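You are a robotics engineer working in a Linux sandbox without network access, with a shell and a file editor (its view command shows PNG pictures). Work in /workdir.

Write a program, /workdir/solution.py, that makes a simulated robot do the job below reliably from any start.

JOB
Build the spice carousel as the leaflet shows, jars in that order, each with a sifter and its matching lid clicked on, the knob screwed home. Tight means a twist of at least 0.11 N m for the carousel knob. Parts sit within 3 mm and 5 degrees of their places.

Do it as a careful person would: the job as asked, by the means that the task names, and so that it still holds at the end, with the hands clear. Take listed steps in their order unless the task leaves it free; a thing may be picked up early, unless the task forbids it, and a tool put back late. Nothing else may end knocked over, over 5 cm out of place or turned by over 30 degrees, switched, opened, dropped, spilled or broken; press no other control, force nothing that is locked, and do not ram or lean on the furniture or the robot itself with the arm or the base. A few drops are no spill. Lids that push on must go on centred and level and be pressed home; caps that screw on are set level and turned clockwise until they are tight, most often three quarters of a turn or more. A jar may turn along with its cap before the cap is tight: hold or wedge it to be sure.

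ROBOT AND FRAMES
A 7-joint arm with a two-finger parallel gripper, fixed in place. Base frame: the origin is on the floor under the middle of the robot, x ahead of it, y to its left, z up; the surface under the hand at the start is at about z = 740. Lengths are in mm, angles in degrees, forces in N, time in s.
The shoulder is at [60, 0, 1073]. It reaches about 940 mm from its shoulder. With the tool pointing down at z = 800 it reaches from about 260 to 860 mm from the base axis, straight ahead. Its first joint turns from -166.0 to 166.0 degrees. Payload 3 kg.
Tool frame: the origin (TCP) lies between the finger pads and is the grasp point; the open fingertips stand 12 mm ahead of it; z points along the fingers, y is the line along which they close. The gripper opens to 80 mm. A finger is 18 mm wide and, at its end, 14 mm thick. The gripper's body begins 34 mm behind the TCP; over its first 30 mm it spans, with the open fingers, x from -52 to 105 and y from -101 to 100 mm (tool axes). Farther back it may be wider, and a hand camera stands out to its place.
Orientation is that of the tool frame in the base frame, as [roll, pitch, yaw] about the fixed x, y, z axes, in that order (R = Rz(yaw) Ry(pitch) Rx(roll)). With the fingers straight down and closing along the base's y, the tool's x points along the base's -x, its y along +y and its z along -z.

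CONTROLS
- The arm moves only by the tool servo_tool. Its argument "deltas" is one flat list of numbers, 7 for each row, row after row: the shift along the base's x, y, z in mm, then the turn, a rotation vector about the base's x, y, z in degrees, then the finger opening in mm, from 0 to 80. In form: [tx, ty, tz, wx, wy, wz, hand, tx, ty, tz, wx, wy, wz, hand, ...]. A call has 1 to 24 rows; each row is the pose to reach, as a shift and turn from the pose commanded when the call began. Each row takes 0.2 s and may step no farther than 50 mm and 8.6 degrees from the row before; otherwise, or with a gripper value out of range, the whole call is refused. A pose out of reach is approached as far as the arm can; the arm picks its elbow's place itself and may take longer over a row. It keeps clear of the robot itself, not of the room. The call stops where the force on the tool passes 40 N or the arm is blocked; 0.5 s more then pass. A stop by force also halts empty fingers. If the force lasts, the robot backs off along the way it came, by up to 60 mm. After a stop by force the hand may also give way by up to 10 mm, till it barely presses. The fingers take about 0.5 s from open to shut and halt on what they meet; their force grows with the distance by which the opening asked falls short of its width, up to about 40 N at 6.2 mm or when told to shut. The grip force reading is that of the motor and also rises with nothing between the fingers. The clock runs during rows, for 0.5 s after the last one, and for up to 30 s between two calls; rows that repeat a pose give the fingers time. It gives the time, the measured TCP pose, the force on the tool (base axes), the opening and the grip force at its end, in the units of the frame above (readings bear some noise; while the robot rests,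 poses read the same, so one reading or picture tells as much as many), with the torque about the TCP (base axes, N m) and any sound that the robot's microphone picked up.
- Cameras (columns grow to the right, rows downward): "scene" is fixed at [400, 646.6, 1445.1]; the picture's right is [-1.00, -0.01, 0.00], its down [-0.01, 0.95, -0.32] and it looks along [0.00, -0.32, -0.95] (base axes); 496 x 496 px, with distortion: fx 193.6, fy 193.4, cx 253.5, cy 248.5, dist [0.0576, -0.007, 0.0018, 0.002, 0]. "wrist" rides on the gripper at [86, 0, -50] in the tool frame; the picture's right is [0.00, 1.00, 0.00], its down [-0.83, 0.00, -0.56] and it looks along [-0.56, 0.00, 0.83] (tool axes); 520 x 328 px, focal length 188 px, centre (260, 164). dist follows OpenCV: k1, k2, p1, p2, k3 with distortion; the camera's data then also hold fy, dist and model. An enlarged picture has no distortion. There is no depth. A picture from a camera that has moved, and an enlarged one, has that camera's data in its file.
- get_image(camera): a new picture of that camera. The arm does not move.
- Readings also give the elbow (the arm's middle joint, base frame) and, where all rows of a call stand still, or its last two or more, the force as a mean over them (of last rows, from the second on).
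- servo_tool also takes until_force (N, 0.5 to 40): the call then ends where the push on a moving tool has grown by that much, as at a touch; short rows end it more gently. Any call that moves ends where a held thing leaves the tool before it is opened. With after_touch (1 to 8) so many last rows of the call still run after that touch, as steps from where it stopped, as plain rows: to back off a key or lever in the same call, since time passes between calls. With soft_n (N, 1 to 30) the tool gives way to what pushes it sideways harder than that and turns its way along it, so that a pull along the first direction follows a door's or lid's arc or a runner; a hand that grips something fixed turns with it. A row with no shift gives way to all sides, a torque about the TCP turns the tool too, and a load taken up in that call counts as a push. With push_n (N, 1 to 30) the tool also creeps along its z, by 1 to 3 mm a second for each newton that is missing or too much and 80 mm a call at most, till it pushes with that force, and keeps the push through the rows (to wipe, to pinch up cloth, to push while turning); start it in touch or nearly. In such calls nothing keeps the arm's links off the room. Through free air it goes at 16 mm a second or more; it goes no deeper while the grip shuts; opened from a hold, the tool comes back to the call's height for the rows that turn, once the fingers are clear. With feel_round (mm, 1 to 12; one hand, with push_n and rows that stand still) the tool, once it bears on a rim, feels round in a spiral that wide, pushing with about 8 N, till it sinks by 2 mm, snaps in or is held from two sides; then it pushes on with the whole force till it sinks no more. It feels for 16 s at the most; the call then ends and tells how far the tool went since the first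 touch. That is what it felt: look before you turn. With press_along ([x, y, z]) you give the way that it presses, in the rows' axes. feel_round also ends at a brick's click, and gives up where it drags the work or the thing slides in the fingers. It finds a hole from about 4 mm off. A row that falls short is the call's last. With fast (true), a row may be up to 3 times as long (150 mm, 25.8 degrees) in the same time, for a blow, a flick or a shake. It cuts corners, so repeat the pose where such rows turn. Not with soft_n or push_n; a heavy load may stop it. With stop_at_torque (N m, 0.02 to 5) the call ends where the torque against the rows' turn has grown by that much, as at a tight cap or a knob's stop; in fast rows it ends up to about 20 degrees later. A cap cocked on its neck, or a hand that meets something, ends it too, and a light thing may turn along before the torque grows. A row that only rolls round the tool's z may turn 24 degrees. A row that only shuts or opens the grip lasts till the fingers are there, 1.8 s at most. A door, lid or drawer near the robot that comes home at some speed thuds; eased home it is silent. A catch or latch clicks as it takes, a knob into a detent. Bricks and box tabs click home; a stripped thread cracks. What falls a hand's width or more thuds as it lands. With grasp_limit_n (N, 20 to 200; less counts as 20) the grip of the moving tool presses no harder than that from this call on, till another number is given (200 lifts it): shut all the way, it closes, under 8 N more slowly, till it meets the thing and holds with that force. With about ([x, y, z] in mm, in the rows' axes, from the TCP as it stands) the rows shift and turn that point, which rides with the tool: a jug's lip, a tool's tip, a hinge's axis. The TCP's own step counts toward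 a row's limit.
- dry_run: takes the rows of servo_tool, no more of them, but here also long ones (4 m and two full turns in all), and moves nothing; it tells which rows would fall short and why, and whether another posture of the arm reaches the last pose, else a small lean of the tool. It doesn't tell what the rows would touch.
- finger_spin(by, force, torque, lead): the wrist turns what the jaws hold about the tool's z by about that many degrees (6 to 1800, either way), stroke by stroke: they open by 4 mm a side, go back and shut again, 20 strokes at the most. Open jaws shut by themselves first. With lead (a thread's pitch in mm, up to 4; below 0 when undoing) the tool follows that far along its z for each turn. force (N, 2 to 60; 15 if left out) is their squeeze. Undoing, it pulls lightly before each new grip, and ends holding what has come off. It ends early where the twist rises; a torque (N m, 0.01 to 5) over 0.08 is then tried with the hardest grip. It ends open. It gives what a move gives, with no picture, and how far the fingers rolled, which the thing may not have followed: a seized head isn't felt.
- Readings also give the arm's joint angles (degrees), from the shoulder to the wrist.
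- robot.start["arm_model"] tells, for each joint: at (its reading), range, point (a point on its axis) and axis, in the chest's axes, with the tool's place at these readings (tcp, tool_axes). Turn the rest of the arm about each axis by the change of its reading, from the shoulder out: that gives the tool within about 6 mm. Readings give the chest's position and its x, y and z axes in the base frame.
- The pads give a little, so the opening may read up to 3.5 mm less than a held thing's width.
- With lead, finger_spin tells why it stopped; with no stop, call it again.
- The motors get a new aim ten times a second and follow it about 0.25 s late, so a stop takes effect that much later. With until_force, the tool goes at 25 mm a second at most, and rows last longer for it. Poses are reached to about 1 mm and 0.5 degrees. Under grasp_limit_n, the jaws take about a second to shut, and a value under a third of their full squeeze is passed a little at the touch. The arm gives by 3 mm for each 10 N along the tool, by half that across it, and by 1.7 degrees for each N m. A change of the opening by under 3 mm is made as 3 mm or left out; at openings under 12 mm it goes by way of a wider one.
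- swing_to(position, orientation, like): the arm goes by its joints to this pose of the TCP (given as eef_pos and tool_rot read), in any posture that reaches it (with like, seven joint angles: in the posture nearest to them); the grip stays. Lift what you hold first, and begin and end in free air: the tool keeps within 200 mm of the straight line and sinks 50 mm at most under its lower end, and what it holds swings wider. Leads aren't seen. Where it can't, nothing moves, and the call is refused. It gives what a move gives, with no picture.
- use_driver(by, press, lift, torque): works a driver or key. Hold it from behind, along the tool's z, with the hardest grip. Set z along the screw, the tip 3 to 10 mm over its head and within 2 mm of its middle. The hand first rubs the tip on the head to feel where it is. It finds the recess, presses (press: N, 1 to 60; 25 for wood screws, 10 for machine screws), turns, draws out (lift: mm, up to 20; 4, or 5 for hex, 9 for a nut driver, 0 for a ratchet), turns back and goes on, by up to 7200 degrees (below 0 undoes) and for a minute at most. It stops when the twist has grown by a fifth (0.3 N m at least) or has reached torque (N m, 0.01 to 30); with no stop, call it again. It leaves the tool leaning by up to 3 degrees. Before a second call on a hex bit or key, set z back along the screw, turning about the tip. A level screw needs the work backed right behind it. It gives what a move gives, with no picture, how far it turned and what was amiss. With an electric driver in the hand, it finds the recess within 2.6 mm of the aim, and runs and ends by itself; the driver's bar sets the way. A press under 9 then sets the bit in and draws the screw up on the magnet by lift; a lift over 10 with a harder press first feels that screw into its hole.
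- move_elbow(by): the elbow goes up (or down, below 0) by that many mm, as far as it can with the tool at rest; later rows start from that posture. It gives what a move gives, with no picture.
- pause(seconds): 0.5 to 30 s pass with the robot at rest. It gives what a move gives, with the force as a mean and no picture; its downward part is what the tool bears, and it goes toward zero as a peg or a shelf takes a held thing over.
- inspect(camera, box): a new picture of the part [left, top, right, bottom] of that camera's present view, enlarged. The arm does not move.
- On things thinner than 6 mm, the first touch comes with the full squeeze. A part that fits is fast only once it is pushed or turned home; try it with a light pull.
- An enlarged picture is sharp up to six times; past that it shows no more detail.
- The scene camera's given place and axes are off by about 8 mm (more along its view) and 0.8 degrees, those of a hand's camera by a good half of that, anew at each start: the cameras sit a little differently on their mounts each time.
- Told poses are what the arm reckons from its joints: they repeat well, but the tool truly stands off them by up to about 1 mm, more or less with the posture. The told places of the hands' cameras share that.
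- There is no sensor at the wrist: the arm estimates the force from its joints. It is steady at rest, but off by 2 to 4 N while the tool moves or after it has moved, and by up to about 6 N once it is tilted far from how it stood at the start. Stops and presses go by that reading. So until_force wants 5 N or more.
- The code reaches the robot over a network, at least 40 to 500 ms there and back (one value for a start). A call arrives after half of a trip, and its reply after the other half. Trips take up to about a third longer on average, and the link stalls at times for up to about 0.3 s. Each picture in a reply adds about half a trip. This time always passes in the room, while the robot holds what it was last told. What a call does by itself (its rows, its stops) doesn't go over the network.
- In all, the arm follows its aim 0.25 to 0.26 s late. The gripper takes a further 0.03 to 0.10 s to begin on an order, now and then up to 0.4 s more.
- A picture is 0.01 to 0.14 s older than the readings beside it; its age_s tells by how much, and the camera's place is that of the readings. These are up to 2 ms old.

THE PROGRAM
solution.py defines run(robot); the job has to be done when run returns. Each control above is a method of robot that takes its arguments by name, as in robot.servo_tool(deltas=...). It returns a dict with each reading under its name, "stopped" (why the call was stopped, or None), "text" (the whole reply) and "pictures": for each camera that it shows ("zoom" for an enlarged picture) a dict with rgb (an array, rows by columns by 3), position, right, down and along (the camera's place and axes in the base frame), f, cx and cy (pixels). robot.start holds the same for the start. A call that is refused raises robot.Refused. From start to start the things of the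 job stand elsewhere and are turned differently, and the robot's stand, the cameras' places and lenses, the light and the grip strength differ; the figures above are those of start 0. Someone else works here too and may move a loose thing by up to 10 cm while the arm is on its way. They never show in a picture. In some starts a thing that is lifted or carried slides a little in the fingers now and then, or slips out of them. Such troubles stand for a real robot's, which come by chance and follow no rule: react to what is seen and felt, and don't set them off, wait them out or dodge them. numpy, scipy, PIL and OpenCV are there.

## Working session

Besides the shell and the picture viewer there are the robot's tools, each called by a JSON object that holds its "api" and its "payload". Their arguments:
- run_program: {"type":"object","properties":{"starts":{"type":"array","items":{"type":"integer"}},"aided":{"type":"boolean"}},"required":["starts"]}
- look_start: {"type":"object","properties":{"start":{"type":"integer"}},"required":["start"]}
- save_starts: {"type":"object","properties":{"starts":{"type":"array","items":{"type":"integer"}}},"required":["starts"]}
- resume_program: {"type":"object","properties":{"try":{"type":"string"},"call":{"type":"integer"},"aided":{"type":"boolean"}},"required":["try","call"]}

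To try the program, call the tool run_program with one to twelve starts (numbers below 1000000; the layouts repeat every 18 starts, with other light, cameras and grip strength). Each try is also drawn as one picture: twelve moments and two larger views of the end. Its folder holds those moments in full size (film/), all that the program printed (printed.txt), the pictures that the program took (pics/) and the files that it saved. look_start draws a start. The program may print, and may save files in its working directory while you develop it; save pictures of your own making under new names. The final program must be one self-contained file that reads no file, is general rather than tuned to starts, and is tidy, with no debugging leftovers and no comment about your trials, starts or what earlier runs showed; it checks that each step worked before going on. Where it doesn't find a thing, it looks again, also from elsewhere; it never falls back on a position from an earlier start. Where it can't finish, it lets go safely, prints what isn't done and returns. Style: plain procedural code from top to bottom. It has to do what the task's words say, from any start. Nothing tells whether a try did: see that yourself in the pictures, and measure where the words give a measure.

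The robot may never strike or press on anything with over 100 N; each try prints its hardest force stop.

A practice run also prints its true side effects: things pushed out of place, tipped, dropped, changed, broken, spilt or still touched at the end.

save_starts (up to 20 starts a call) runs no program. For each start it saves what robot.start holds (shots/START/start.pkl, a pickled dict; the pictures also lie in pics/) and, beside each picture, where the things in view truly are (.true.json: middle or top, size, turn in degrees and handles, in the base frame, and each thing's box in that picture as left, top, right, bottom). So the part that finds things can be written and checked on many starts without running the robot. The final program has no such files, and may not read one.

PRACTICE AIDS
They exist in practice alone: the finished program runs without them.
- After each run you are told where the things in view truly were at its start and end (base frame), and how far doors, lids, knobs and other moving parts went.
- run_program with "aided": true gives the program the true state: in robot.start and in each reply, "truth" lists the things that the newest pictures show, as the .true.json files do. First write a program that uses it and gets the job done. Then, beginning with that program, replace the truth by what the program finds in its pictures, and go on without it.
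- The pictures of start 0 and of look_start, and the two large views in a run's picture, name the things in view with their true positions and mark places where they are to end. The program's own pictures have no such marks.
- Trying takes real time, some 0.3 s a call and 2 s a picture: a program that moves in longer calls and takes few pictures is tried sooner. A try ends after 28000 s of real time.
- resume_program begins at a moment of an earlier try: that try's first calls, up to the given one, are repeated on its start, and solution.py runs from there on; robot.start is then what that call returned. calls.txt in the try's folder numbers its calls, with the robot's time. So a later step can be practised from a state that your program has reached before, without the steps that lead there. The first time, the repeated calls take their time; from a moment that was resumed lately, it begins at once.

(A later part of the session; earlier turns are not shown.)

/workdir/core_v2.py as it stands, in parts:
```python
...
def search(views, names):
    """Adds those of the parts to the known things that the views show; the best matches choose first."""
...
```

{"api": "run_program", "payload": {"starts": [104,107,108,109,110,111,112,113,114,115,116,117], "aided": false}}

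```text
start 104: the program ran to its end; ended at 1053 s after 481 calls; force stops 0; side effects: none; picture: runs/058_start104/film.png
truly, at the start (base frame, mm): carousel base middle [661.0, -22.0, 831.0], turned 3.0 degrees; glide ring middle [760.0, 241.0, 745.0], turned 88.0 degrees; carousel deck middle [501.0, 245.0, 761.0], turned -25.0 degrees; carousel column middle [801.0, -197.0, 784.0], turned 152.0 degrees; brass carousel collar middle [668.0, 478.0, 744.0], turned -24.0 degrees; sage spice jar middle [530.0, -235.0, 779.0], turned 168.0 degrees; spice sifter middle [505.0, -60.0, 747.0], turned 93.0 degrees; paprika spice jar middle [586.0, -497.0, 779.0], turned -124.0 degrees; spice sifter middle [616.0, -248.0, 747.0], turned 102.0 degrees; turmeric spice jar middle [643.0, -174.0, 779.0], turned -171.0 degrees; spice sifter middle [503.0, -153.0, 747.0], turned 163.0 degrees; garlic spice jar middle [642.0, -394.0, 779.0], turned -170.0 degrees; spice sifter middle [471.0, -363.0, 747.0], turned 170.0 degrees; pepper spice jar middle [690.0, -558.0, 779.0], turned 82.0 degrees; spice sifter middle [733.0, -215.0, 747.0], turned 56.0 degrees; carousel knob middle [856.0, 386.0, 757.0], turned 60.0 degrees
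truly, at the end (base frame, mm): carousel base middle [661.0, -22.0, 831.0], turned 3.0 degrees; carousel deck middle [662.0, -21.0, 789.0], turned -23.0 degrees; carousel column middle [662.0, -21.0, 854.0], turned 149.0 degrees; brass carousel collar middle [662.0, -21.0, 902.0], turned -27.0 degrees; sage spice jar middle [710.0, 10.0, 815.0], turned 168.0 degrees; paprika spice jar middle [647.0, 36.0, 815.0], turned -67.0 degrees; turmeric spice jar middle [603.0, -16.0, 815.0], turned -154.0 degrees; garlic spice jar middle [639.0, -75.0, 815.0], turned -5.0 degrees; pepper spice jar middle [705.0, -58.0, 815.0], turned -43.0 degrees; carousel knob middle [661.0, -22.0, 925.0], turned 63.0 degrees; green spice lid middle [710.0, 10.0, 855.0], turned 55.0 degrees; red spice lid middle [647.0, 36.0, 855.0], turned -138.0 degrees; yellow spice lid middle [603.0, -16.0, 855.0], turned -71.0 degrees; white spice lid middle [639.0, -75.0, 855.0], turned -25.0 degrees; black spice lid middle [705.0, -58.0, 855.0], turned -83.0 degrees; spice carousel leaflet middle [955.0, -20.0, 873.0], turned -90.0 degrees
The carousel is built.

start 107: the program ran to its end; ended at 976 s after 486 calls; force stops 0; side effects: none; picture: runs/058_start107/film.png
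truly, at the start (base frame, mm): carousel base middle [656.0, -40.0, 831.0], turned -93.0 degrees; glide ring middle [400.0, 457.0, 745.0], turned -93.0 degrees; carousel deck middle [621.0, 170.0, 761.0], turned 12.0 degrees; carousel column middle [724.0, -220.0, 784.0], turned 115.0 degrees; brass carousel collar middle [479.0, 236.0, 744.0], turned 163.0 degrees; sage spice jar middle [663.0, -574.0, 779.0], turned 118.0 degrees; spice sifter middle [512.0, -10.0, 747.0], turned 84.0 degrees; paprika spice jar middle [651.0, -232.0, 779.0], turned 102.0 degrees; spice sifter middle [755.0, -453.0, 747.0], turned 122.0 degrees; turmeric spice jar middle [819.0, 112.0, 779.0], turned -5.0 degrees; spice sifter middle [524.0, -392.0, 747.0], turned -70.0 degrees; garlic spice jar middle [815.0, -311.0, 779.0], turned -4.0 degrees; spice sifter middle [568.0, -223.0, 747.0], turned 160.0 degrees; pepper spice jar middle [790.0, -124.0, 779.0], turned 60.0 degrees; spice sifter middle [500.0, -490.0, 747.0], turned -157.0 degrees; carousel knob middle [808.0, 310.0, 757.0], turned 74.0 degrees
truly, at the end (base frame, mm): carousel base middle [656.0, -40.0, 831.0], turned -93.0 degrees; carousel deck middle [657.0, -40.0, 789.0], turned 17.0 degrees; carousel column middle [656.0, -40.0, 854.0], turned 131.0 degrees; brass carousel collar middle [656.0, -40.0, 902.0], turned 160.0 degrees; sage spice jar middle [715.0, -41.0, 815.0], turned 34.0 degrees; paprika spice jar middle [676.0, 14.0, 815.0], turned 97.0 degrees; turmeric spice jar middle [610.0, -4.0, 815.0], turned 42.0 degrees; garlic spice jar middle [609.0, -73.0, 815.0], turned 104.0 degrees; pepper spice jar middle [674.0, -96.0, 815.0], turned 47.0 degrees; carousel knob middle [656.0, -40.0, 925.0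], turned 72.0 degrees; green spice lid middle [715.0, -41.0, 855.0], turned 68.0 degrees; red spice lid middle [676.0, 14.0, 855.0], turned 142.0 degrees; yellow spice lid middle [610.0, -4.0, 855.0], turned 54.0 degrees; white spice lid middle [609.0, -73.0, 855.0], turned 147.0 degrees; black spice lid middle [674.0, -96.0, 855.0], turned 40.0 degrees; spice carousel leaflet middle [961.0, -3.0, 873.0], turned -92.0 degrees
The carousel is built.

start 108: the program ran to its end; ended at 1219 s after 618 calls; force stops 0; side effects: none; picture: runs/058_start108/film.png
truly, at the start (base frame, mm): carousel base middle [500.0, 355.0, 831.0], turned 36.0 degrees; glide ring middle [307.0, 391.0, 745.0], turned -50.0 degrees; carousel deck middle [391.0, 589.0, 761.0], turned -43.0 degrees; carousel column middle [297.0, 768.0, 784.0], turned -13.0 degrees; brass carousel collar middle [562.0, 535.0, 744.0], turned -89.0 degrees; sage spice jar middle [844.0, 376.0, 779.0], turned -81.0 degrees; spice sifter middle [525.0, 162.0, 747.0], turned -35.0 degrees; paprika spice jar middle [595.0, 107.0, 779.0], turned 67.0 degrees; spice sifter middle [686.0, 184.0, 747.0], turned -45.0 degrees; turmeric spice jar middle [896.0, 270.0, 779.0], turned -179.0 degrees; spice sifter middle [685.0, 57.0, 747.0], turned 150.0 degrees; garlic spice jar middle [804.0, 217.0, 779.0], turned 73.0 degrees; spice sifter middle [757.0, -142.0, 747.0], turned -86.0 degrees; pepper spice jar middle [717.0, 356.0, 779.0], turned 141.0 degrees; spice sifter middle [915.0, 70.0, 747.0], turned -150.0 degrees; carousel knob middle [198.0, 757.0, 757.0], turned 74.0 degrees
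truly, at the end (base frame, mm): carousel base middle [500.0, 355.0, 831.0], turned 36.0 degrees; carousel deck middle [501.0, 355.0, 789.0], turned -38.0 degrees; carousel column middle [500.0, 355.0, 854.0], turned -9.0 degrees; brass carousel collar middle [501.0, 355.0, 902.0], turned -90.0 degrees; sage spice jar middle [556.0, 372.0, 815.0], turned 151.0 degrees; paprika spice jar middle [502.0, 414.0, 815.0], turned 118.0 degrees; turmeric spice jar middle [445.0, 375.0, 815.0], turned -170.0 degrees; garlic spice jar middle [465.0, 310.0, 815.0], turned -178.0 degrees; pepper spice jar middle [533.0, 307.0, 815.0], turned -173.0 degrees; carousel knob middle [500.0, 355.0, 925.0], turned 27.0 degrees; green spice lid middle [556.0, 372.0, 855.0], turned 128.0 degrees; red spice lid middle [502.0, 414.0, 855.0], turned -141.0 degrees; yellow spice lid middle [445.0, 375.0, 855.0], turned -179.0 degrees; white spice lid middle [465.0, 310.0, 855.0], turned -96.0 degrees; black spice lid middle [533.0, 307.0, 855.0], turned -21.0 degrees
ring: it sits badly in the fingers
paprika sifter: the move ended early (stopped in row 4: the held thing left the tool; the commanded pose is now the measured one)
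paprika lid: the move ended early (stopped in row 4: the held thing left the tool; the commanded pose is now the measured one)
The carousel is built.

start 109: the program ran to its end; ended at 989 s after 487 calls; force stops 0; side effects: none; picture: runs/058_start109/film.png
truly, at the start (base frame, mm): carousel base middle [641.0, -21.0, 831.0], turned -87.0 degrees; glide ring middle [696.0, 147.0, 745.0], turned 165.0 degrees; carousel deck middle [529.0, 218.0, 761.0], turned -18.0 degrees; carousel column middle [796.0, 86.0, 784.0], turned 112.0 degrees; brass carousel collar middle [550.0, 453.0, 744.0], turned -1.0 degrees; sage spice jar middle [630.0, -309.0, 779.0], turned 13.0 degrees; spice sifter middle [709.0, -309.0, 747.0], turned -7.0 degrees; paprika spice jar middle [739.0, -582.0, 779.0], turned 133.0 degrees; spice sifter middle [785.0, -58.0, 747.0], turned 18.0 degrees; turmeric spice jar middle [764.0, -233.0, 779.0], turned 7.0 degrees; spice sifter middle [575.0, -395.0, 747.0], turned 51.0 degrees; garlic spice jar middle [681.0, -235.0, 779.0], turned 121.0 degrees; spice sifter middle [393.0, -56.0, 747.0], turned -99.0 degrees; pepper spice jar middle [787.0, -151.0, 779.0], turned -134.0 degrees; spice sifter middle [467.0, -422.0, 747.0], turned -107.0 degrees; carousel knob middle [791.0, 248.0, 757.0], turned 156.0 degrees
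truly, at the end (base frame, mm): carousel base middle [641.0, -21.0, 831.0], turned -87.0 degrees; carousel deck middle [642.0, -21.0, 789.0], turned -13.0 degrees; carousel column middle [641.0, -21.0, 854.0], turned 118.0 degrees; brass carousel collar middle [641.0, -21.0, 902.0], turned 0.0 degrees; sage spice jar middle [691.0, -51.0, 815.0], turned -44.0 degrees; paprika spice jar middle [685.0, 18.0, 815.0], turned 102.0 degrees; turmeric spice jar middle [618.0, 34.0, 815.0], turned -127.0 degrees; garlic spice jar middle [584.0, -25.0, 815.0], turned -128.0 degrees; pepper spice jar middle [628.0, -77.0, 815.0], turned -140.0 degrees; carousel knob middle [641.0, -21.0, 925.0], turned 159.0 degrees; green spice lid middle [691.0, -51.0, 855.0], turned 105.0 degrees; red spice lid middle [685.0, 18.0, 855.0], turned 97.0 degrees; yellow spice lid middle [618.0, 34.0, 855.0], turned 15.0 degrees; white spice lid middle [584.0, -25.0, 855.0], turned 166.0 degrees; black spice lid middle [628.0, -77.0, 855.0], turned -42.0 degrees; spice carousel leaflet middle [964.0, -25.0, 873.0], turned -90.0 degrees
The carousel is built.

start 110: the program ran to its end; ended at 907 s after 474 calls; force stops 0; side effects: none; picture: runs/058_start110/film.png
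truly, at the start (base frame, mm): carousel base middle [624.0, -22.0, 831.0], turned -90.0 degrees; glide ring middle [805.0, 245.0, 745.0], turned 92.0 degrees; carousel deck middle [529.0, 187.0, 761.0], turned -89.0 degrees; carousel column middle [700.0, 123.0, 784.0], turned 79.0 degrees; brass carousel collar middle [687.0, 437.0, 744.0], turned -137.0 degrees; sage spice jar middle [527.0, -511.0, 779.0], turned 166.0 degrees; spice sifter middle [452.0, -374.0, 747.0], turned 80.0 degrees; paprika spice jar middle [687.0, -420.0, 779.0], turned -118.0 degrees; spice sifter middle [763.0, -63.0, 747.0], turned 130.0 degrees; turmeric spice jar middle [728.0, -270.0, 779.0], turned 102.0 degrees; spice sifter middle [783.0, -172.0, 747.0], turned 29.0 degrees; garlic spice jar middle [402.0, -121.0, 779.0], turned 69.0 degrees; spice sifter middle [716.0, -579.0, 747.0], turned 16.0 degrees; pepper spice jar middle [705.0, -182.0, 779.0], turned -168.0 degrees; spice sifter middle [762.0, -403.0, 747.0], turned 11.0 degrees; carousel knob middle [451.0, 366.0, 757.0], turned -172.0 degrees
truly, at the end (base frame, mm): carousel base middle [624.0, -22.0, 831.0], turned -90.0 degrees; carousel deck middle [625.0, -23.0, 789.0], turned -89.0 degrees; carousel column middle [625.0, -23.0, 854.0], turned 106.0 degrees; brass carousel collar middle [624.0, -22.0, 902.0], turned -137.0 degrees; sage spice jar middle [674.0, -55.0, 815.0], turned 74.0 degrees; paprika spice jar middle [672.0, 14.0, 815.0], turned -89.0 degrees; turmeric spice jar middle [606.0, 32.0, 815.0], turned -51.0 degrees; garlic spice jar middle [568.0, -24.0, 815.0], turned -153.0 degrees; pepper spice jar middle [609.0, -78.0, 815.0], turned -136.0 degrees; carousel knob middle [624.0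, -22.0, 925.0], turned -171.0 degrees; green spice lid middle [674.0, -55.0, 855.0], turned -63.0 degrees; red spice lid middle [672.0, 14.0, 855.0], turned -177.0 degrees; yellow spice lid middle [606.0, 32.0, 855.0], turned 2.0 degrees; white spice lid middle [568.0, -24.0, 855.0], turned -1.0 degrees; black spice lid middle [609.0, -78.0, 855.0], turned 3.0 degrees; spice carousel leaflet middle [964.0, -25.0, 873.0], turned -90.0 degrees
The carousel is built.

start 111: the program ran to its end; ended at 1098 s after 489 calls; force stops 0; side effects: none; picture: runs/058_start111/film.png
truly, at the start (base frame, mm): carousel base middle [569.0, 139.0, 831.0], turned -135.0 degrees; glide ring middle [789.0, 451.0, 745.0], turned 93.0 degrees; carousel deck middle [549.0, 419.0, 761.0], turned -80.0 degrees; carousel column middle [725.0, 354.0, 784.0], turned 17.0 degrees; brass carousel collar middle [516.0, 651.0, 744.0], turned 126.0 degrees; sage spice jar middle [551.0, -289.0, 779.0], turned -82.0 degrees; spice sifter middle [912.0, -133.0, 747.0], turned -136.0 degrees; paprika spice jar middle [707.0, -113.0, 779.0], turned 82.0 degrees; spice sifter middle [773.0, -31.0, 747.0], turned 96.0 degrees; turmeric spice jar middle [756.0, -297.0, 779.0], turned 121.0 degrees; spice sifter middle [743.0, 154.0, 747.0], turned 140.0 degrees; garlic spice jar middle [658.0, -303.0, 779.0], turned -23.0 degrees; spice sifter middle [864.0, -226.0, 747.0], turned 111.0 degrees; pepper spice jar middle [742.0, 244.0, 779.0], turned -129.0 degrees; spice sifter middle [387.0, -326.0, 747.0], turned 75.0 degrees; carousel knob middle [441.0, 572.0, 757.0], turned 35.0 degrees
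truly, at the end (base frame, mm): carousel base middle [569.0, 139.0, 831.0], turned -135.0 degrees; carousel deck middle [570.0, 139.0, 789.0], turned -80.0 degrees; carousel column middle [569.0, 139.0, 854.0], turned 19.0 degrees; brass carousel collar middle [570.0, 139.0, 902.0], turned 124.0 degrees; sage spice jar middle [621.0, 114.0, 815.0], turned 156.0 degrees; paprika spice jar middle [611.0, 182.0, 815.0], turned 126.0 degrees; turmeric spice jar middle [543.0, 191.0, 815.0], turned -160.0 degrees; garlic spice jar middle [513.0, 131.0, 815.0], turned -8.0 degrees; pepper spice jar middle [560.0, 83.0, 815.0], turned 89.0 degrees; carousel knob middle [569.0, 139.0, 925.0], turned 32.0 degrees; green spice lid middle [621.0, 114.0, 855.0], turned -100.0 degrees; red spice lid middle [611.0, 182.0, 855.0], turned 20.0 degrees; yellow spice lid middle [543.0, 191.0, 855.0], turned -107.0 degrees; white spice lid middle [513.0, 131.0, 855.0], turned 68.0 degrees; black spice lid middle [560.0, 83.0, 855.0], turned 33.0 degrees
The carousel is built.

start 112: the program ran to its end; ended at 1011 s after 527 calls; force stops 0; side effects: none; picture: runs/058_start112/film.png
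truly, at the start (base frame, mm): carousel base middle [376.0, 557.0, 831.0], turned -43.0 degrees; glide ring middle [46.0, 738.0, 745.0], turned -141.0 degrees; carousel deck middle [246.0, 739.0, 761.0], turned -43.0 degrees; carousel column middle [492.0, 500.0, 784.0], turned 49.0 degrees; brass carousel collar middle [80.0, 554.0, 744.0], turned 63.0 degrees; sage spice jar middle [755.0, 547.0, 779.0], turned -148.0 degrees; spice sifter middle [173.0, 588.0, 747.0], turned 66.0 degrees; paprika spice jar middle [585.0, 257.0, 779.0], turned -148.0 degrees; spice sifter middle [569.0, 398.0, 747.0], turned -177.0 degrees; turmeric spice jar middle [491.0, 648.0, 779.0], turned -120.0 degrees; spice sifter middle [759.0, 379.0, 747.0], turned -178.0 degrees; garlic spice jar middle [858.0, 351.0, 779.0], turned -128.0 degrees; spice sifter middle [740.0, 219.0, 747.0], turned -179.0 degrees; pepper spice jar middle [714.0, 434.0, 779.0], turned -151.0 degrees; spice sifter middle [531.0, 585.0, 747.0], turned 114.0 degrees; carousel knob middle [419.0, 722.0, 757.0], turned 175.0 degrees
truly, at the end (base frame, mm): carousel base middle [376.0, 556.0, 831.0], turned -44.0 degrees; carousel deck middle [377.0, 556.0, 789.0], turned -46.0 degrees; carousel column middle [376.0, 556.0, 854.0], turned 45.0 degrees; brass carousel collar middle [376.0, 556.0, 902.0], turned 66.0 degrees; sage spice jar middle [434.0, 565.0, 815.0], turned 56.0 degrees; paprika spice jar middle [386.0, 615.0, 815.0], turned -107.0 degrees; turmeric spice jar middle [325.0, 584.0, 815.0], turned -119.0 degrees; garlic spice jar middle [335.0, 517.0, 815.0], turned -75.0 degrees; pepper spice jar middle [401.0, 505.0, 815.0], turned -41.0 degrees; carousel knob middle [376.0, 556.0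, 925.0], turned 166.0 degrees; green spice lid middle [434.0, 565.0, 855.0], turned -98.0 degrees; red spice lid middle [386.0, 615.0, 855.0], turned 105.0 degrees; yellow spice lid middle [325.0, 584.0, 855.0], turned -46.0 degrees; white spice lid middle [335.0, 517.0, 855.0], turned -93.0 degrees; black spice lid middle [401.0, 505.0, 855.0], turned 174.0 degrees; spice carousel leaflet middle [542.0, 854.0, 873.0], turned -41.0 degrees
paprika lid: the move ended early (stopped in row 17: the held thing left the tool; the commanded pose is now the measured one)
The carousel is built.

start 113: the program ran to its end; ended at 897 s after 451 calls; force stops 0; side effects: none; picture: runs/058_start113/film.png
truly, at the start (base frame, mm): carousel base middle [622.0, 28.0, 831.0], turned -81.0 degrees; glide ring middle [506.0, 367.0, 745.0], turned 150.0 degrees; carousel deck middle [657.0, 283.0, 761.0], turned 94.0 degrees; carousel column middle [477.0, -11.0, 784.0], turned 3.0 degrees; brass carousel collar middle [807.0, 152.0, 744.0], turned 67.0 degrees; sage spice jar middle [562.0, -176.0, 779.0], turned 154.0 degrees; spice sifter middle [653.0, -109.0, 747.0], turned -72.0 degrees; paprika spice jar middle [694.0, -428.0, 779.0], turned -95.0 degrees; spice sifter middle [777.0, 62.0, 747.0], turned 87.0 degrees; turmeric spice jar middle [788.0, -88.0, 779.0], turned 30.0 degrees; spice sifter middle [378.0, -299.0, 747.0], turned -172.0 degrees; garlic spice jar middle [492.0, -484.0, 779.0], turned 175.0 degrees; spice sifter middle [490.0, -121.0, 747.0], turned 51.0 degrees; pepper spice jar middle [715.0, -268.0, 779.0], turned -128.0 degrees; spice sifter middle [689.0, -173.0, 747.0], turned -67.0 degrees; carousel knob middle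 [638.0, 453.0, 757.0], turned 89.0 degrees
truly, at the end (base frame, mm): carousel base middle [622.0, 28.0, 831.0], turned -81.0 degrees; carousel deck middle [622.0, 29.0, 789.0], turned 69.0 degrees; carousel column middle [621.0, 29.0, 854.0], turned 8.0 degrees; brass carousel collar middle [621.0, 28.0, 902.0], turned 69.0 degrees; sage spice jar middle [676.0, 8.0, 815.0], turned 133.0 degrees; paprika spice jar middle [659.0, 73.0, 815.0], turned 106.0 degrees; turmeric spice jar middle [591.0, 76.0, 815.0], turned -107.0 degrees; garlic spice jar middle [566.0, 13.0, 815.0], turned -65.0 degrees; pepper spice jar middle [619.0, -29.0, 815.0], turned -84.0 degrees; carousel knob middle [622.0, 28.0, 925.0], turned 93.0 degrees; green spice lid middle [676.0, 8.0, 855.0], turned -92.0 degrees; red spice lid middle [659.0, 73.0, 855.0], turned -20.0 degrees; yellow spice lid middle [591.0, 76.0, 855.0], turned -72.0 degrees; white spice lid middle [566.0, 13.0, 855.0], turned 82.0 degrees; black spice lid middle [619.0, -29.0, 855.0], turned -133.0 degrees; spice carousel leaflet middle [964.0, 25.0, 873.0], turned -90.0 degrees
The carousel is built.

start 114: the program ran to its end; ended at 1007 s after 505 calls; force stops 0; side effects: none; picture: runs/058_start114/film.png
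truly, at the start (base frame, mm): carousel base middle [389.0, 402.0, 831.0], turned -88.0 degrees; glide ring middle [250.0, 515.0, 745.0], turned 74.0 degrees; carousel deck middle [216.0, 780.0, 761.0], turned -125.0 degrees; carousel column middle [585.0, 607.0, 784.0], turned -9.0 degrees; brass carousel collar middle [-7.0, 738.0, 744.0], turned 44.0 degrees; sage spice jar middle [819.0, 267.0, 779.0], turned -148.0 degrees; spice sifter middle [329.0, 246.0, 747.0], turned -133.0 degrees; paprika spice jar middle [765.0, 199.0, 779.0], turned -112.0 degrees; spice sifter middle [798.0, 449.0, 747.0], turned -99.0 degrees; turmeric spice jar middle [621.0, 383.0, 779.0], turned -121.0 degrees; spice sifter middle [660.0, 522.0, 747.0], turned 0.0 degrees; garlic spice jar middle [916.0, 167.0, 779.0], turned -59.0 degrees; spice sifter middle [579.0, 325.0, 747.0], turned 99.0 degrees; pepper spice jar middle [724.0, 409.0, 779.0], turned -142.0 degrees; spice sifter middle [533.0, 510.0, 747.0], turned 3.0 degrees; carousel knob middle [384.0, 639.0, 757.0], turned 140.0 degrees
truly, at the end (base frame, mm): carousel base middle [389.0, 402.0, 831.0], turned -88.0 degrees; carousel deck middle [388.0, 402.0, 789.0], turned -118.0 degrees; carousel column middle [388.0, 403.0, 854.0], turned -25.0 degrees; brass carousel collar middle [388.0, 403.0, 902.0], turned 45.0 degrees; sage spice jar middle [445.0, 410.0, 815.0], turned 162.0 degrees; paprika spice jar middle [398.0, 459.0, 815.0], turned -78.0 degrees; turmeric spice jar middle [338.0, 429.0, 815.0], turned 5.0 degrees; garlic spice jar middle [346.0, 362.0, 815.0], turned 3.0 degrees; pepper spice jar middle [413.0, 350.0, 815.0], turned -147.0 degrees; carousel knob middle [389.0, 402.0, 925.0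], turned 145.0 degrees; green spice lid middle [445.0, 410.0, 855.0], turned 88.0 degrees; red spice lid middle [398.0, 459.0, 855.0], turned -160.0 degrees; yellow spice lid middle [338.0, 429.0, 855.0], turned 56.0 degrees; white spice lid middle [346.0, 362.0, 855.0], turned 79.0 degrees; black spice lid middle [413.0, 350.0, 855.0], turned 79.0 degrees
garlic sifter: the move ended early (stopped in row 5: the held thing left the tool; the commanded pose is now the measured one)
The carousel is built.

start 115: the program ran to its end; ended at 1141 s after 482 calls; force stops 0; side effects: none; picture: runs/058_start115/film.png
truly, at the start (base frame, mm): carousel base middle [737.0, -142.0, 831.0], turned 9.0 degrees; glide ring middle [530.0, 170.0, 745.0], turned -49.0 degrees; carousel deck middle [516.0, 8.0, 761.0], turned 2.0 degrees; carousel column middle [692.0, 42.0, 784.0], turned -144.0 degrees; brass carousel collar middle [811.0, 268.0, 744.0], turned -92.0 degrees; sage spice jar middle [653.0, -473.0, 779.0], turned -130.0 degrees; spice sifter middle [459.0, -269.0, 747.0], turned -149.0 degrees; paprika spice jar middle [788.0, -463.0, 779.0], turned 76.0 degrees; spice sifter middle [775.0, -372.0, 747.0], turned -180.0 degrees; turmeric spice jar middle [370.0, -177.0, 779.0], turned 170.0 degrees; spice sifter middle [554.0, -179.0, 747.0], turned 155.0 degrees; garlic spice jar middle [646.0, -687.0, 779.0], turned -4.0 degrees; spice sifter middle [672.0, -375.0, 747.0], turned 12.0 degrees; pepper spice jar middle [536.0, -511.0, 779.0], turned -50.0 degrees; spice sifter middle [579.0, -315.0, 747.0], turned -48.0 degrees; carousel knob middle [768.0, 14.0, 757.0], turned -61.0 degrees
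truly, at the end (base frame, mm): carousel base middle [737.0, -142.0, 831.0], turned 9.0 degrees; carousel deck middle [738.0, -141.0, 789.0], turned 19.0 degrees; carousel column middle [736.0, -142.0, 854.0], turned -146.0 degrees; brass carousel collar middle [737.0, -142.0, 902.0], turned -98.0 degrees; sage spice jar middle [795.0, -140.0, 815.0], turned -129.0 degrees; paprika spice jar middle [754.0, -86.0, 815.0], turned 80.0 degrees; turmeric spice jar middle [690.0, -109.0, 815.0], turned -112.0 degrees; garlic spice jar middle [690.0, -176.0, 815.0], turned 139.0 degrees; pepper spice jar middle [755.0, -196.0, 815.0], turned -46.0 degrees; carousel knob middle [737.0, -142.0, 925.0], turned -57.0 degrees; green spice lid middle [795.0, -140.0, 855.0], turned 48.0 degrees; red spice lid middle [754.0, -86.0, 855.0], turned -16.0 degrees; yellow spice lid middle [690.0, -109.0, 855.0], turned -69.0 degrees; white spice lid middle [690.0, -176.0, 855.0], turned 165.0 degrees; black spice lid middle [755.0, -196.0, 855.0], turned 114.0 degrees; spice carousel leaflet middle [953.0, -62.0, 873.0], turned -92.0 degrees
The carousel is built.

start 116: the program ran to its end; ended at 1280 s after 528 calls; force stops 0; side effects: none; picture: runs/058_start116/film.png
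truly, at the start (base frame, mm): carousel base middle [625.0, -72.0, 831.0], turned -89.0 degrees; glide ring middle [748.0, 216.0, 745.0], turned -85.0 degrees; carousel deck middle [482.0, 162.0, 761.0], turned -154.0 degrees; carousel column middle [774.0, -55.0, 784.0], turned -122.0 degrees; brass carousel collar middle [662.0, 209.0, 744.0], turned 159.0 degrees; sage spice jar middle [380.0, -497.0, 779.0], turned -94.0 degrees; spice sifter middle [743.0, -511.0, 747.0], turned -33.0 degrees; paprika spice jar middle [808.0, -375.0, 779.0], turned 63.0 degrees; spice sifter middle [807.0, -202.0, 747.0], turned 161.0 degrees; turmeric spice jar middle [702.0, -376.0, 779.0], turned -41.0 degrees; spice sifter middle [811.0, -268.0, 747.0], turned 25.0 degrees; garlic spice jar middle [492.0, -169.0, 779.0], turned -143.0 degrees; spice sifter middle [610.0, -234.0, 747.0], turned 154.0 degrees; pepper spice jar middle [817.0, -131.0, 779.0], turned -19.0 degrees; spice sifter middle [574.0, -485.0, 747.0], turned 54.0 degrees; carousel knob middle [413.0, 367.0, 757.0], turned -66.0 degrees
truly, at the end (base frame, mm): carousel base middle [625.0, -72.0, 831.0], turned -89.0 degrees; carousel deck middle [625.0, -72.0, 789.0], turned -149.0 degrees; carousel column middle [625.0, -73.0, 854.0], turned -118.0 degrees; brass carousel collar middle [625.0, -73.0, 902.0], turned 156.0 degrees; sage spice jar middle [679.0, -95.0, 815.0], turned -9.0 degrees; paprika spice jar middle [663.0, -28.0, 815.0], turned 39.0 degrees; turmeric spice jar middle [596.0, -23.0, 815.0], turned -1.0 degrees; garlic spice jar middle [569.0, -85.0, 815.0], turned -37.0 degrees; pepper spice jar middle [621.0, -130.0, 815.0], turned 10.0 degrees; carousel knob middle [625.0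, -72.0, 925.0], turned -65.0 degrees; green spice lid middle [679.0, -95.0, 855.0], turned -82.0 degrees; red spice lid middle [663.0, -28.0, 855.0], turned 134.0 degrees; yellow spice lid middle [596.0, -23.0, 855.0], turned 0.0 degrees; white spice lid middle [569.0, -85.0, 855.0], turned -39.0 degrees; black spice lid middle [621.0, -130.0, 855.0], turned -136.0 degrees; spice carousel leaflet middle [964.0, -75.0, 873.0], turned -90.0 degrees
sage jar: the move ended early (stopped in row 6: the held thing left the tool; the commanded pose is now the measured one)
The carousel is built.

start 117: the program ran to its end; ended at 1100 s after 489 calls; force stops 0; side effects: none; picture: runs/058_start117/film.png
truly, at the start (base frame, mm): carousel base middle [621.0, 23.0, 831.0], turned 99.0 degrees; glide ring middle [413.0, 192.0, 745.0], turned -118.0 degrees; carousel deck middle [678.0, 313.0, 761.0], turned 20.0 degrees; carousel column middle [527.0, 219.0, 784.0], turned 159.0 degrees; brass carousel collar middle [504.0, 409.0, 744.0], turned -13.0 degrees; sage spice jar middle [903.0, -319.0, 779.0], turned 107.0 degrees; spice sifter middle [743.0, -221.0, 747.0], turned 71.0 degrees; paprika spice jar middle [740.0, -455.0, 779.0], turned -42.0 degrees; spice sifter middle [765.0, -32.0, 747.0], turned 16.0 degrees; turmeric spice jar middle [824.0, -286.0, 779.0], turned 71.0 degrees; spice sifter middle [450.0, -247.0, 747.0], turned 126.0 degrees; garlic spice jar middle [770.0, -100.0, 779.0], turned -67.0 degrees; spice sifter middle [591.0, -450.0, 747.0], turned 16.0 degrees; pepper spice jar middle [650.0, -122.0, 779.0], turned 70.0 degrees; spice sifter middle [406.0, -379.0, 747.0], turned 3.0 degrees; carousel knob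 middle [762.0, 61.0, 757.0], turned 121.0 degrees
truly, at the end (base frame, mm): carousel base middle [622.0, 23.0, 831.0], turned 99.0 degrees; carousel deck middle [622.0, 23.0, 789.0], turned 17.0 degrees; carousel column middle [622.0, 23.0, 854.0], turned 159.0 degrees; brass carousel collar middle [621.0, 23.0, 902.0], turned -16.0 degrees; sage spice jar middle [680.0, 23.0, 815.0], turned 10.0 degrees; paprika spice jar middle [640.0, 79.0, 815.0], turned -15.0 degrees; turmeric spice jar middle [575.0, 58.0, 815.0], turned 151.0 degrees; garlic spice jar middle [574.0, -10.0, 815.0], turned -98.0 degrees; pepper spice jar middle [639.0, -33.0, 815.0], turned 56.0 degrees; carousel knob middle [622.0, 23.0, 925.0], turned 120.0 degrees; green spice lid middle [680.0, 23.0, 855.0], turned -136.0 degrees; red spice lid middle [640.0, 79.0, 855.0], turned 56.0 degrees; yellow spice lid middle [575.0, 58.0, 855.0], turned -13.0 degrees; white spice lid middle [574.0, -10.0, 855.0], turned 33.0 degrees; black spice lid middle [639.0, -33.0, 855.0], turned -79.0 degrees; spice carousel leaflet middle [964.0, 46.0, 873.0], turned -89.0 degrees
The carousel is built.
```

```bash
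cd /workdir && cp core.py solution.py && grep -h -E "UNTWIST|NOT PLACED|SHORT" runs/058*/log.txt | cut -c1-170; for f in runs/058*/log.txt; do echo "== ${f:5:12} $(grep calib $f | cut -c14-) suspects $(grep -c suspects $f) felt $(grep -c 'felt' $f)"; grep TROUBLE $f | cut -c1-130; done; python3 - <<'E'
import glob,re,collections,numpy as np
S=collections.defaultdict(list)
for f in glob.glob('/workdir/runs/05[78]*/log.txt'):
    if '057_start104' in f: continue
    for l in open(f):
        m=re.search(r'see (\w+) (\d+) score ([-\d.]+)',l)
        if m: S[m[1],int(m[2])].append(float(m[3]))
        m=re.search(r'held (\w+) score ([-\d.]+)',l)
        if m: S[m[1],'held'].append(float(m[2]))
for k,v in sorted(S.items(),key=str): print(k,len(v),np.percentile(v,[0,2,10,50]).round(2),'below .27:',sum(x<.27 for x in v))
E
```

```text
 444.5 c264     SHORT [([757.1, -141.6, 962.0], -38, 25), ([524.0, 416.1, 968.0], -29, 25)] at [756.8, -142.0, 901.7] -37 25 [-8.9, 58.9, -13.2, 50.7, 23.8, 93.9, 27.8]
 640.3 c385     SHORT [([806.6, -4.3, 957.4], 82, 25), ([489.9, 419.7, 963.4], 111, 25)] at [806.3, -4.5, 897.3] 83 25 [11.1, 51.5, -9.3, 67.0, -18.2, 68.4, -69.7]
 588.7 c353     SHORT [([612.5, 123.4, 957.0], 67, 25), ([368.8, 621.6, 963.0], 89, 25)] at [493.1, 493.7, 960.6] 83 25 [49.7, 28.9, 6.1, 95.0, -30.4, 66.1, -61.3]
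 311.1 c165  UNTWIST [163.8, -65.6, -110.5, 84.0, -73.2, 51.1, -154.6] [726.0, 409.6, 955.0]
 318.5 c168  UNTWISTED [39.6, 0.1, -8.2, 128.9, 7.4, 26.3, -193.2] [570.9, 314.9, 1060.2]
 452.6 c259     SHORT [([798.2, 448.7, 961.8], 188, 25), ([329.6, 354.7, 967.8], 164, 25)] at [797.6, 447.8, 928.2] 187 25 [18.4, 61.2, 22.5, 55.5, -21.2, 41.7, -180.4]
 221.7 c97      SHORT [([379.4, -495.5, 998.2], -23, 25), ([680.1, -114.5, 1004.2], -66, 25)] at [389.6, -489.6, 998.0] -24 25 [-46.3, 26.5, -15.3, 91.0, 14.2, 87.7, 14.5
== 058_start104 calib [1.36, -1.62, -9.07, -0.35, 0.27, 0.05, -0.62] suspects 0 felt 0
== 058_start107 calib [-3.56, 0.8, -5.69, 0.12, 0.11, -0.15, -0.46] suspects 1 felt 0
== 058_start108 calib [-0.02, 0.49, -0.69, 0.39, 0.04, -0.36, -0.26] suspects 6 felt 0
 115.2 c55   TROUBLE <run_path>.Trouble: it sits badly in the fingers ['mount', 'put_on', 'line_up', 'measure_load'] [531.5, 395.6
 444.5 c264  TROUBLE <run_path>.Trouble: the move ended early (stopped in row 4: the held thing left the tool; the commanded pose 
 640.3 c385  TROUBLE <run_path>.Trouble: the move ended early (stopped in row 4: the held thing left the tool; the commanded pose 
== 058_start109 calib [-0.07, 3.95, 1.49, -0.26, -0.38, -0.34, -0.32] suspects 1 felt 0
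== 058_start110 calib [-2.81, 4.28, 10.15, -0.32, -0.18, -0.95, -0.51] suspects 0 felt 0
== 058_start111 calib [-0.45, 1.44, -1.43, 0.22, -0.2, 0.09, -0.41] suspects 0 felt 0
== 058_start112 calib [0.86, 0.79, -3.29, 0.07, 0.51, 0.63, -0.41] suspects 2 felt 0
 588.7 c353  TROUBLE <run_path>.Trouble: the move ended early (stopped in row 17: the held thing left the tool; the commanded pose
== 058_start113 calib [4.87, 1.08, 9.44, -0.22, -0.02, 0.39, -0.45] suspects 0 felt 0
== 058_start114 calib [-5.87, 4.76, -1.17, -0.01, -0.02, -0.05, -0.01] suspects 1 felt 0
 452.6 c259  TROUBLE <run_path>.Trouble: the move ended early (stopped in row 5: the held thing left the tool; the commanded pose 
== 058_start115 calib [-4.46, -3.41, 7.12, 0.26, 0.07, -0.11, -0.52] suspects 0 felt 0
== 058_start116 calib [2.43, -3.0, 4.27, -0.11, 0.07, -0.3, -0.63] suspects 3 felt 0
 221.7 c97   TROUBLE <run_path>.Trouble: the move ended early (stopped in row 6: the held thing left the tool; the commanded pose 
== 058_start117 calib [-0.06, -0.33, 2.33, -0.21, 0.24, -0.13, -0.21] suspects 1 felt 0
('base', 115) 24 [0.84 0.85 0.87 0.91] below .27: 0
('collar', 'held') 23 [0.76 0.76 0.79 0.84] below .27: 0
('collar', 20) 23 [0.83 0.83 0.84 0.93] below .27: 0
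('collar', 6) 23 [0.77 0.77 0.79 0.86] below .27: 0
('collar', 9) 23 [0.66 0.66 0.69 0.76] below .27: 0
('column', 'held') 23 [0.74 0.74 0.74 0.81] below .27: 0
('column', 20) 23 [0.74 0.74 0.75 0.81] below .27: 0
('column', 6) 23 [0.74 0.74 0.75 0.82] below .27: 0
('column', 9) 23 [0.57 0.57 0.63 0.69] below .27: 0
('deck', 'held') 23 [0.75 0.75 0.76 0.8 ] below .27: 0
('deck', 115) 5 [0.64 0.64 0.66 0.76] below .27: 0
('deck', 20) 23 [0.87 0.87 0.88 0.9 ] below .27: 0
('deck', 22) 115 [0.69 0.7  0.73 0.88] below .27: 0
('deck', 3) 60 [0.79 0.84 0.86 0.9 ] below .27: 0
('deck', 6) 23 [0.8  0.81 0.83 0.86] below .27: 0
('deck', 9) 23 [0.81 0.81 0.82 0.86] below .27: 0
('jar', 'held') 115 [0.4  0.45 0.51 0.59] below .27: 0
('jar', 2) 115 [0.55 0.62 0.67 0.75] below .27: 0
('jar', 20) 129 [0.02 0.31 0.56 0.67] below .27: 3
('jar', 6) 126 [0.46 0.48 0.55 0.63] below .27: 0
('jar', 7) 115 [0.61 0.64 0.68 0.75] below .27: 0
('jar', 9) 115 [0.55 0.59 0.63 0.71] below .27: 0
('knob', 'held') 23 [0.79 0.79 0.8  0.87] below .27: 0
('knob', 20) 30 [0.78 0.78 0.82 0.86] below .27: 0
('knob', 6) 30 [0.56 0.58 0.7  0.75] below .27: 0
('knob', 9) 23 [0.73 0.75 0.79 0.84] below .27: 0
('lid', 'held') 115 [0.77 0.8  0.84 0.89] below .27: 0
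('lid', 20) 125 [0.13 0.81 0.84 0.94] below .27: 1
('lid', 6) 123 [0.03 0.77 0.82 0.91] below .27: 1
('lid', 9) 115 [0.83 0.84 0.87 0.93] below .27: 0
('pocket', 2) 115 [0.66 0.77 0.8  0.84] below .27: 0
('pocket', 7) 115 [0.76 0.77 0.8  0.84] below .27: 0
('ring', 'held') 24 [0.84 0.84 0.85 0.88] below .27: 0
('ring', 20) 30 [0.06 0.07 0.79 0.86] below .27: 2
('ring', 6) 28 [0.04 0.07 0.72 0.83] below .27: 2
('ring', 9) 23 [0.76 0.76 0.78 0.8 ] below .27: 0
('rod', 2) 115 [0.41 0.5  0.58 0.76] below .27: 0
('rod', 7) 115 [0.41 0.5  0.58 0.76] below .27: 0
('sifter', 'held') 116 [0.66 0.68 0.72 0.79] below .27: 0
('sifter', 2) 115 [0.73 0.78 0.82 0.87] below .27: 0
('sifter', 20) 129 [0.07 0.88 0.9  0.94] below .27: 2
('sifter', 6) 127 [0.04 0.8  0.85 0.89] below .27: 2
('sifter', 7) 115 [0.73 0.78 0.82 0.87] below .27: 0
('sifter', 9) 115 [0.77 0.82 0.85 0.9 ] below .27: 0
```

```bash
cd /workdir && cmp core.py solution.py && wc -l solution.py && python -c "import ast;ast.parse(open('solution.py').read())" && grep -n "open(\|pickle\|devlog\|truth" solution.py | head
```

```text
1307 solution.py
```

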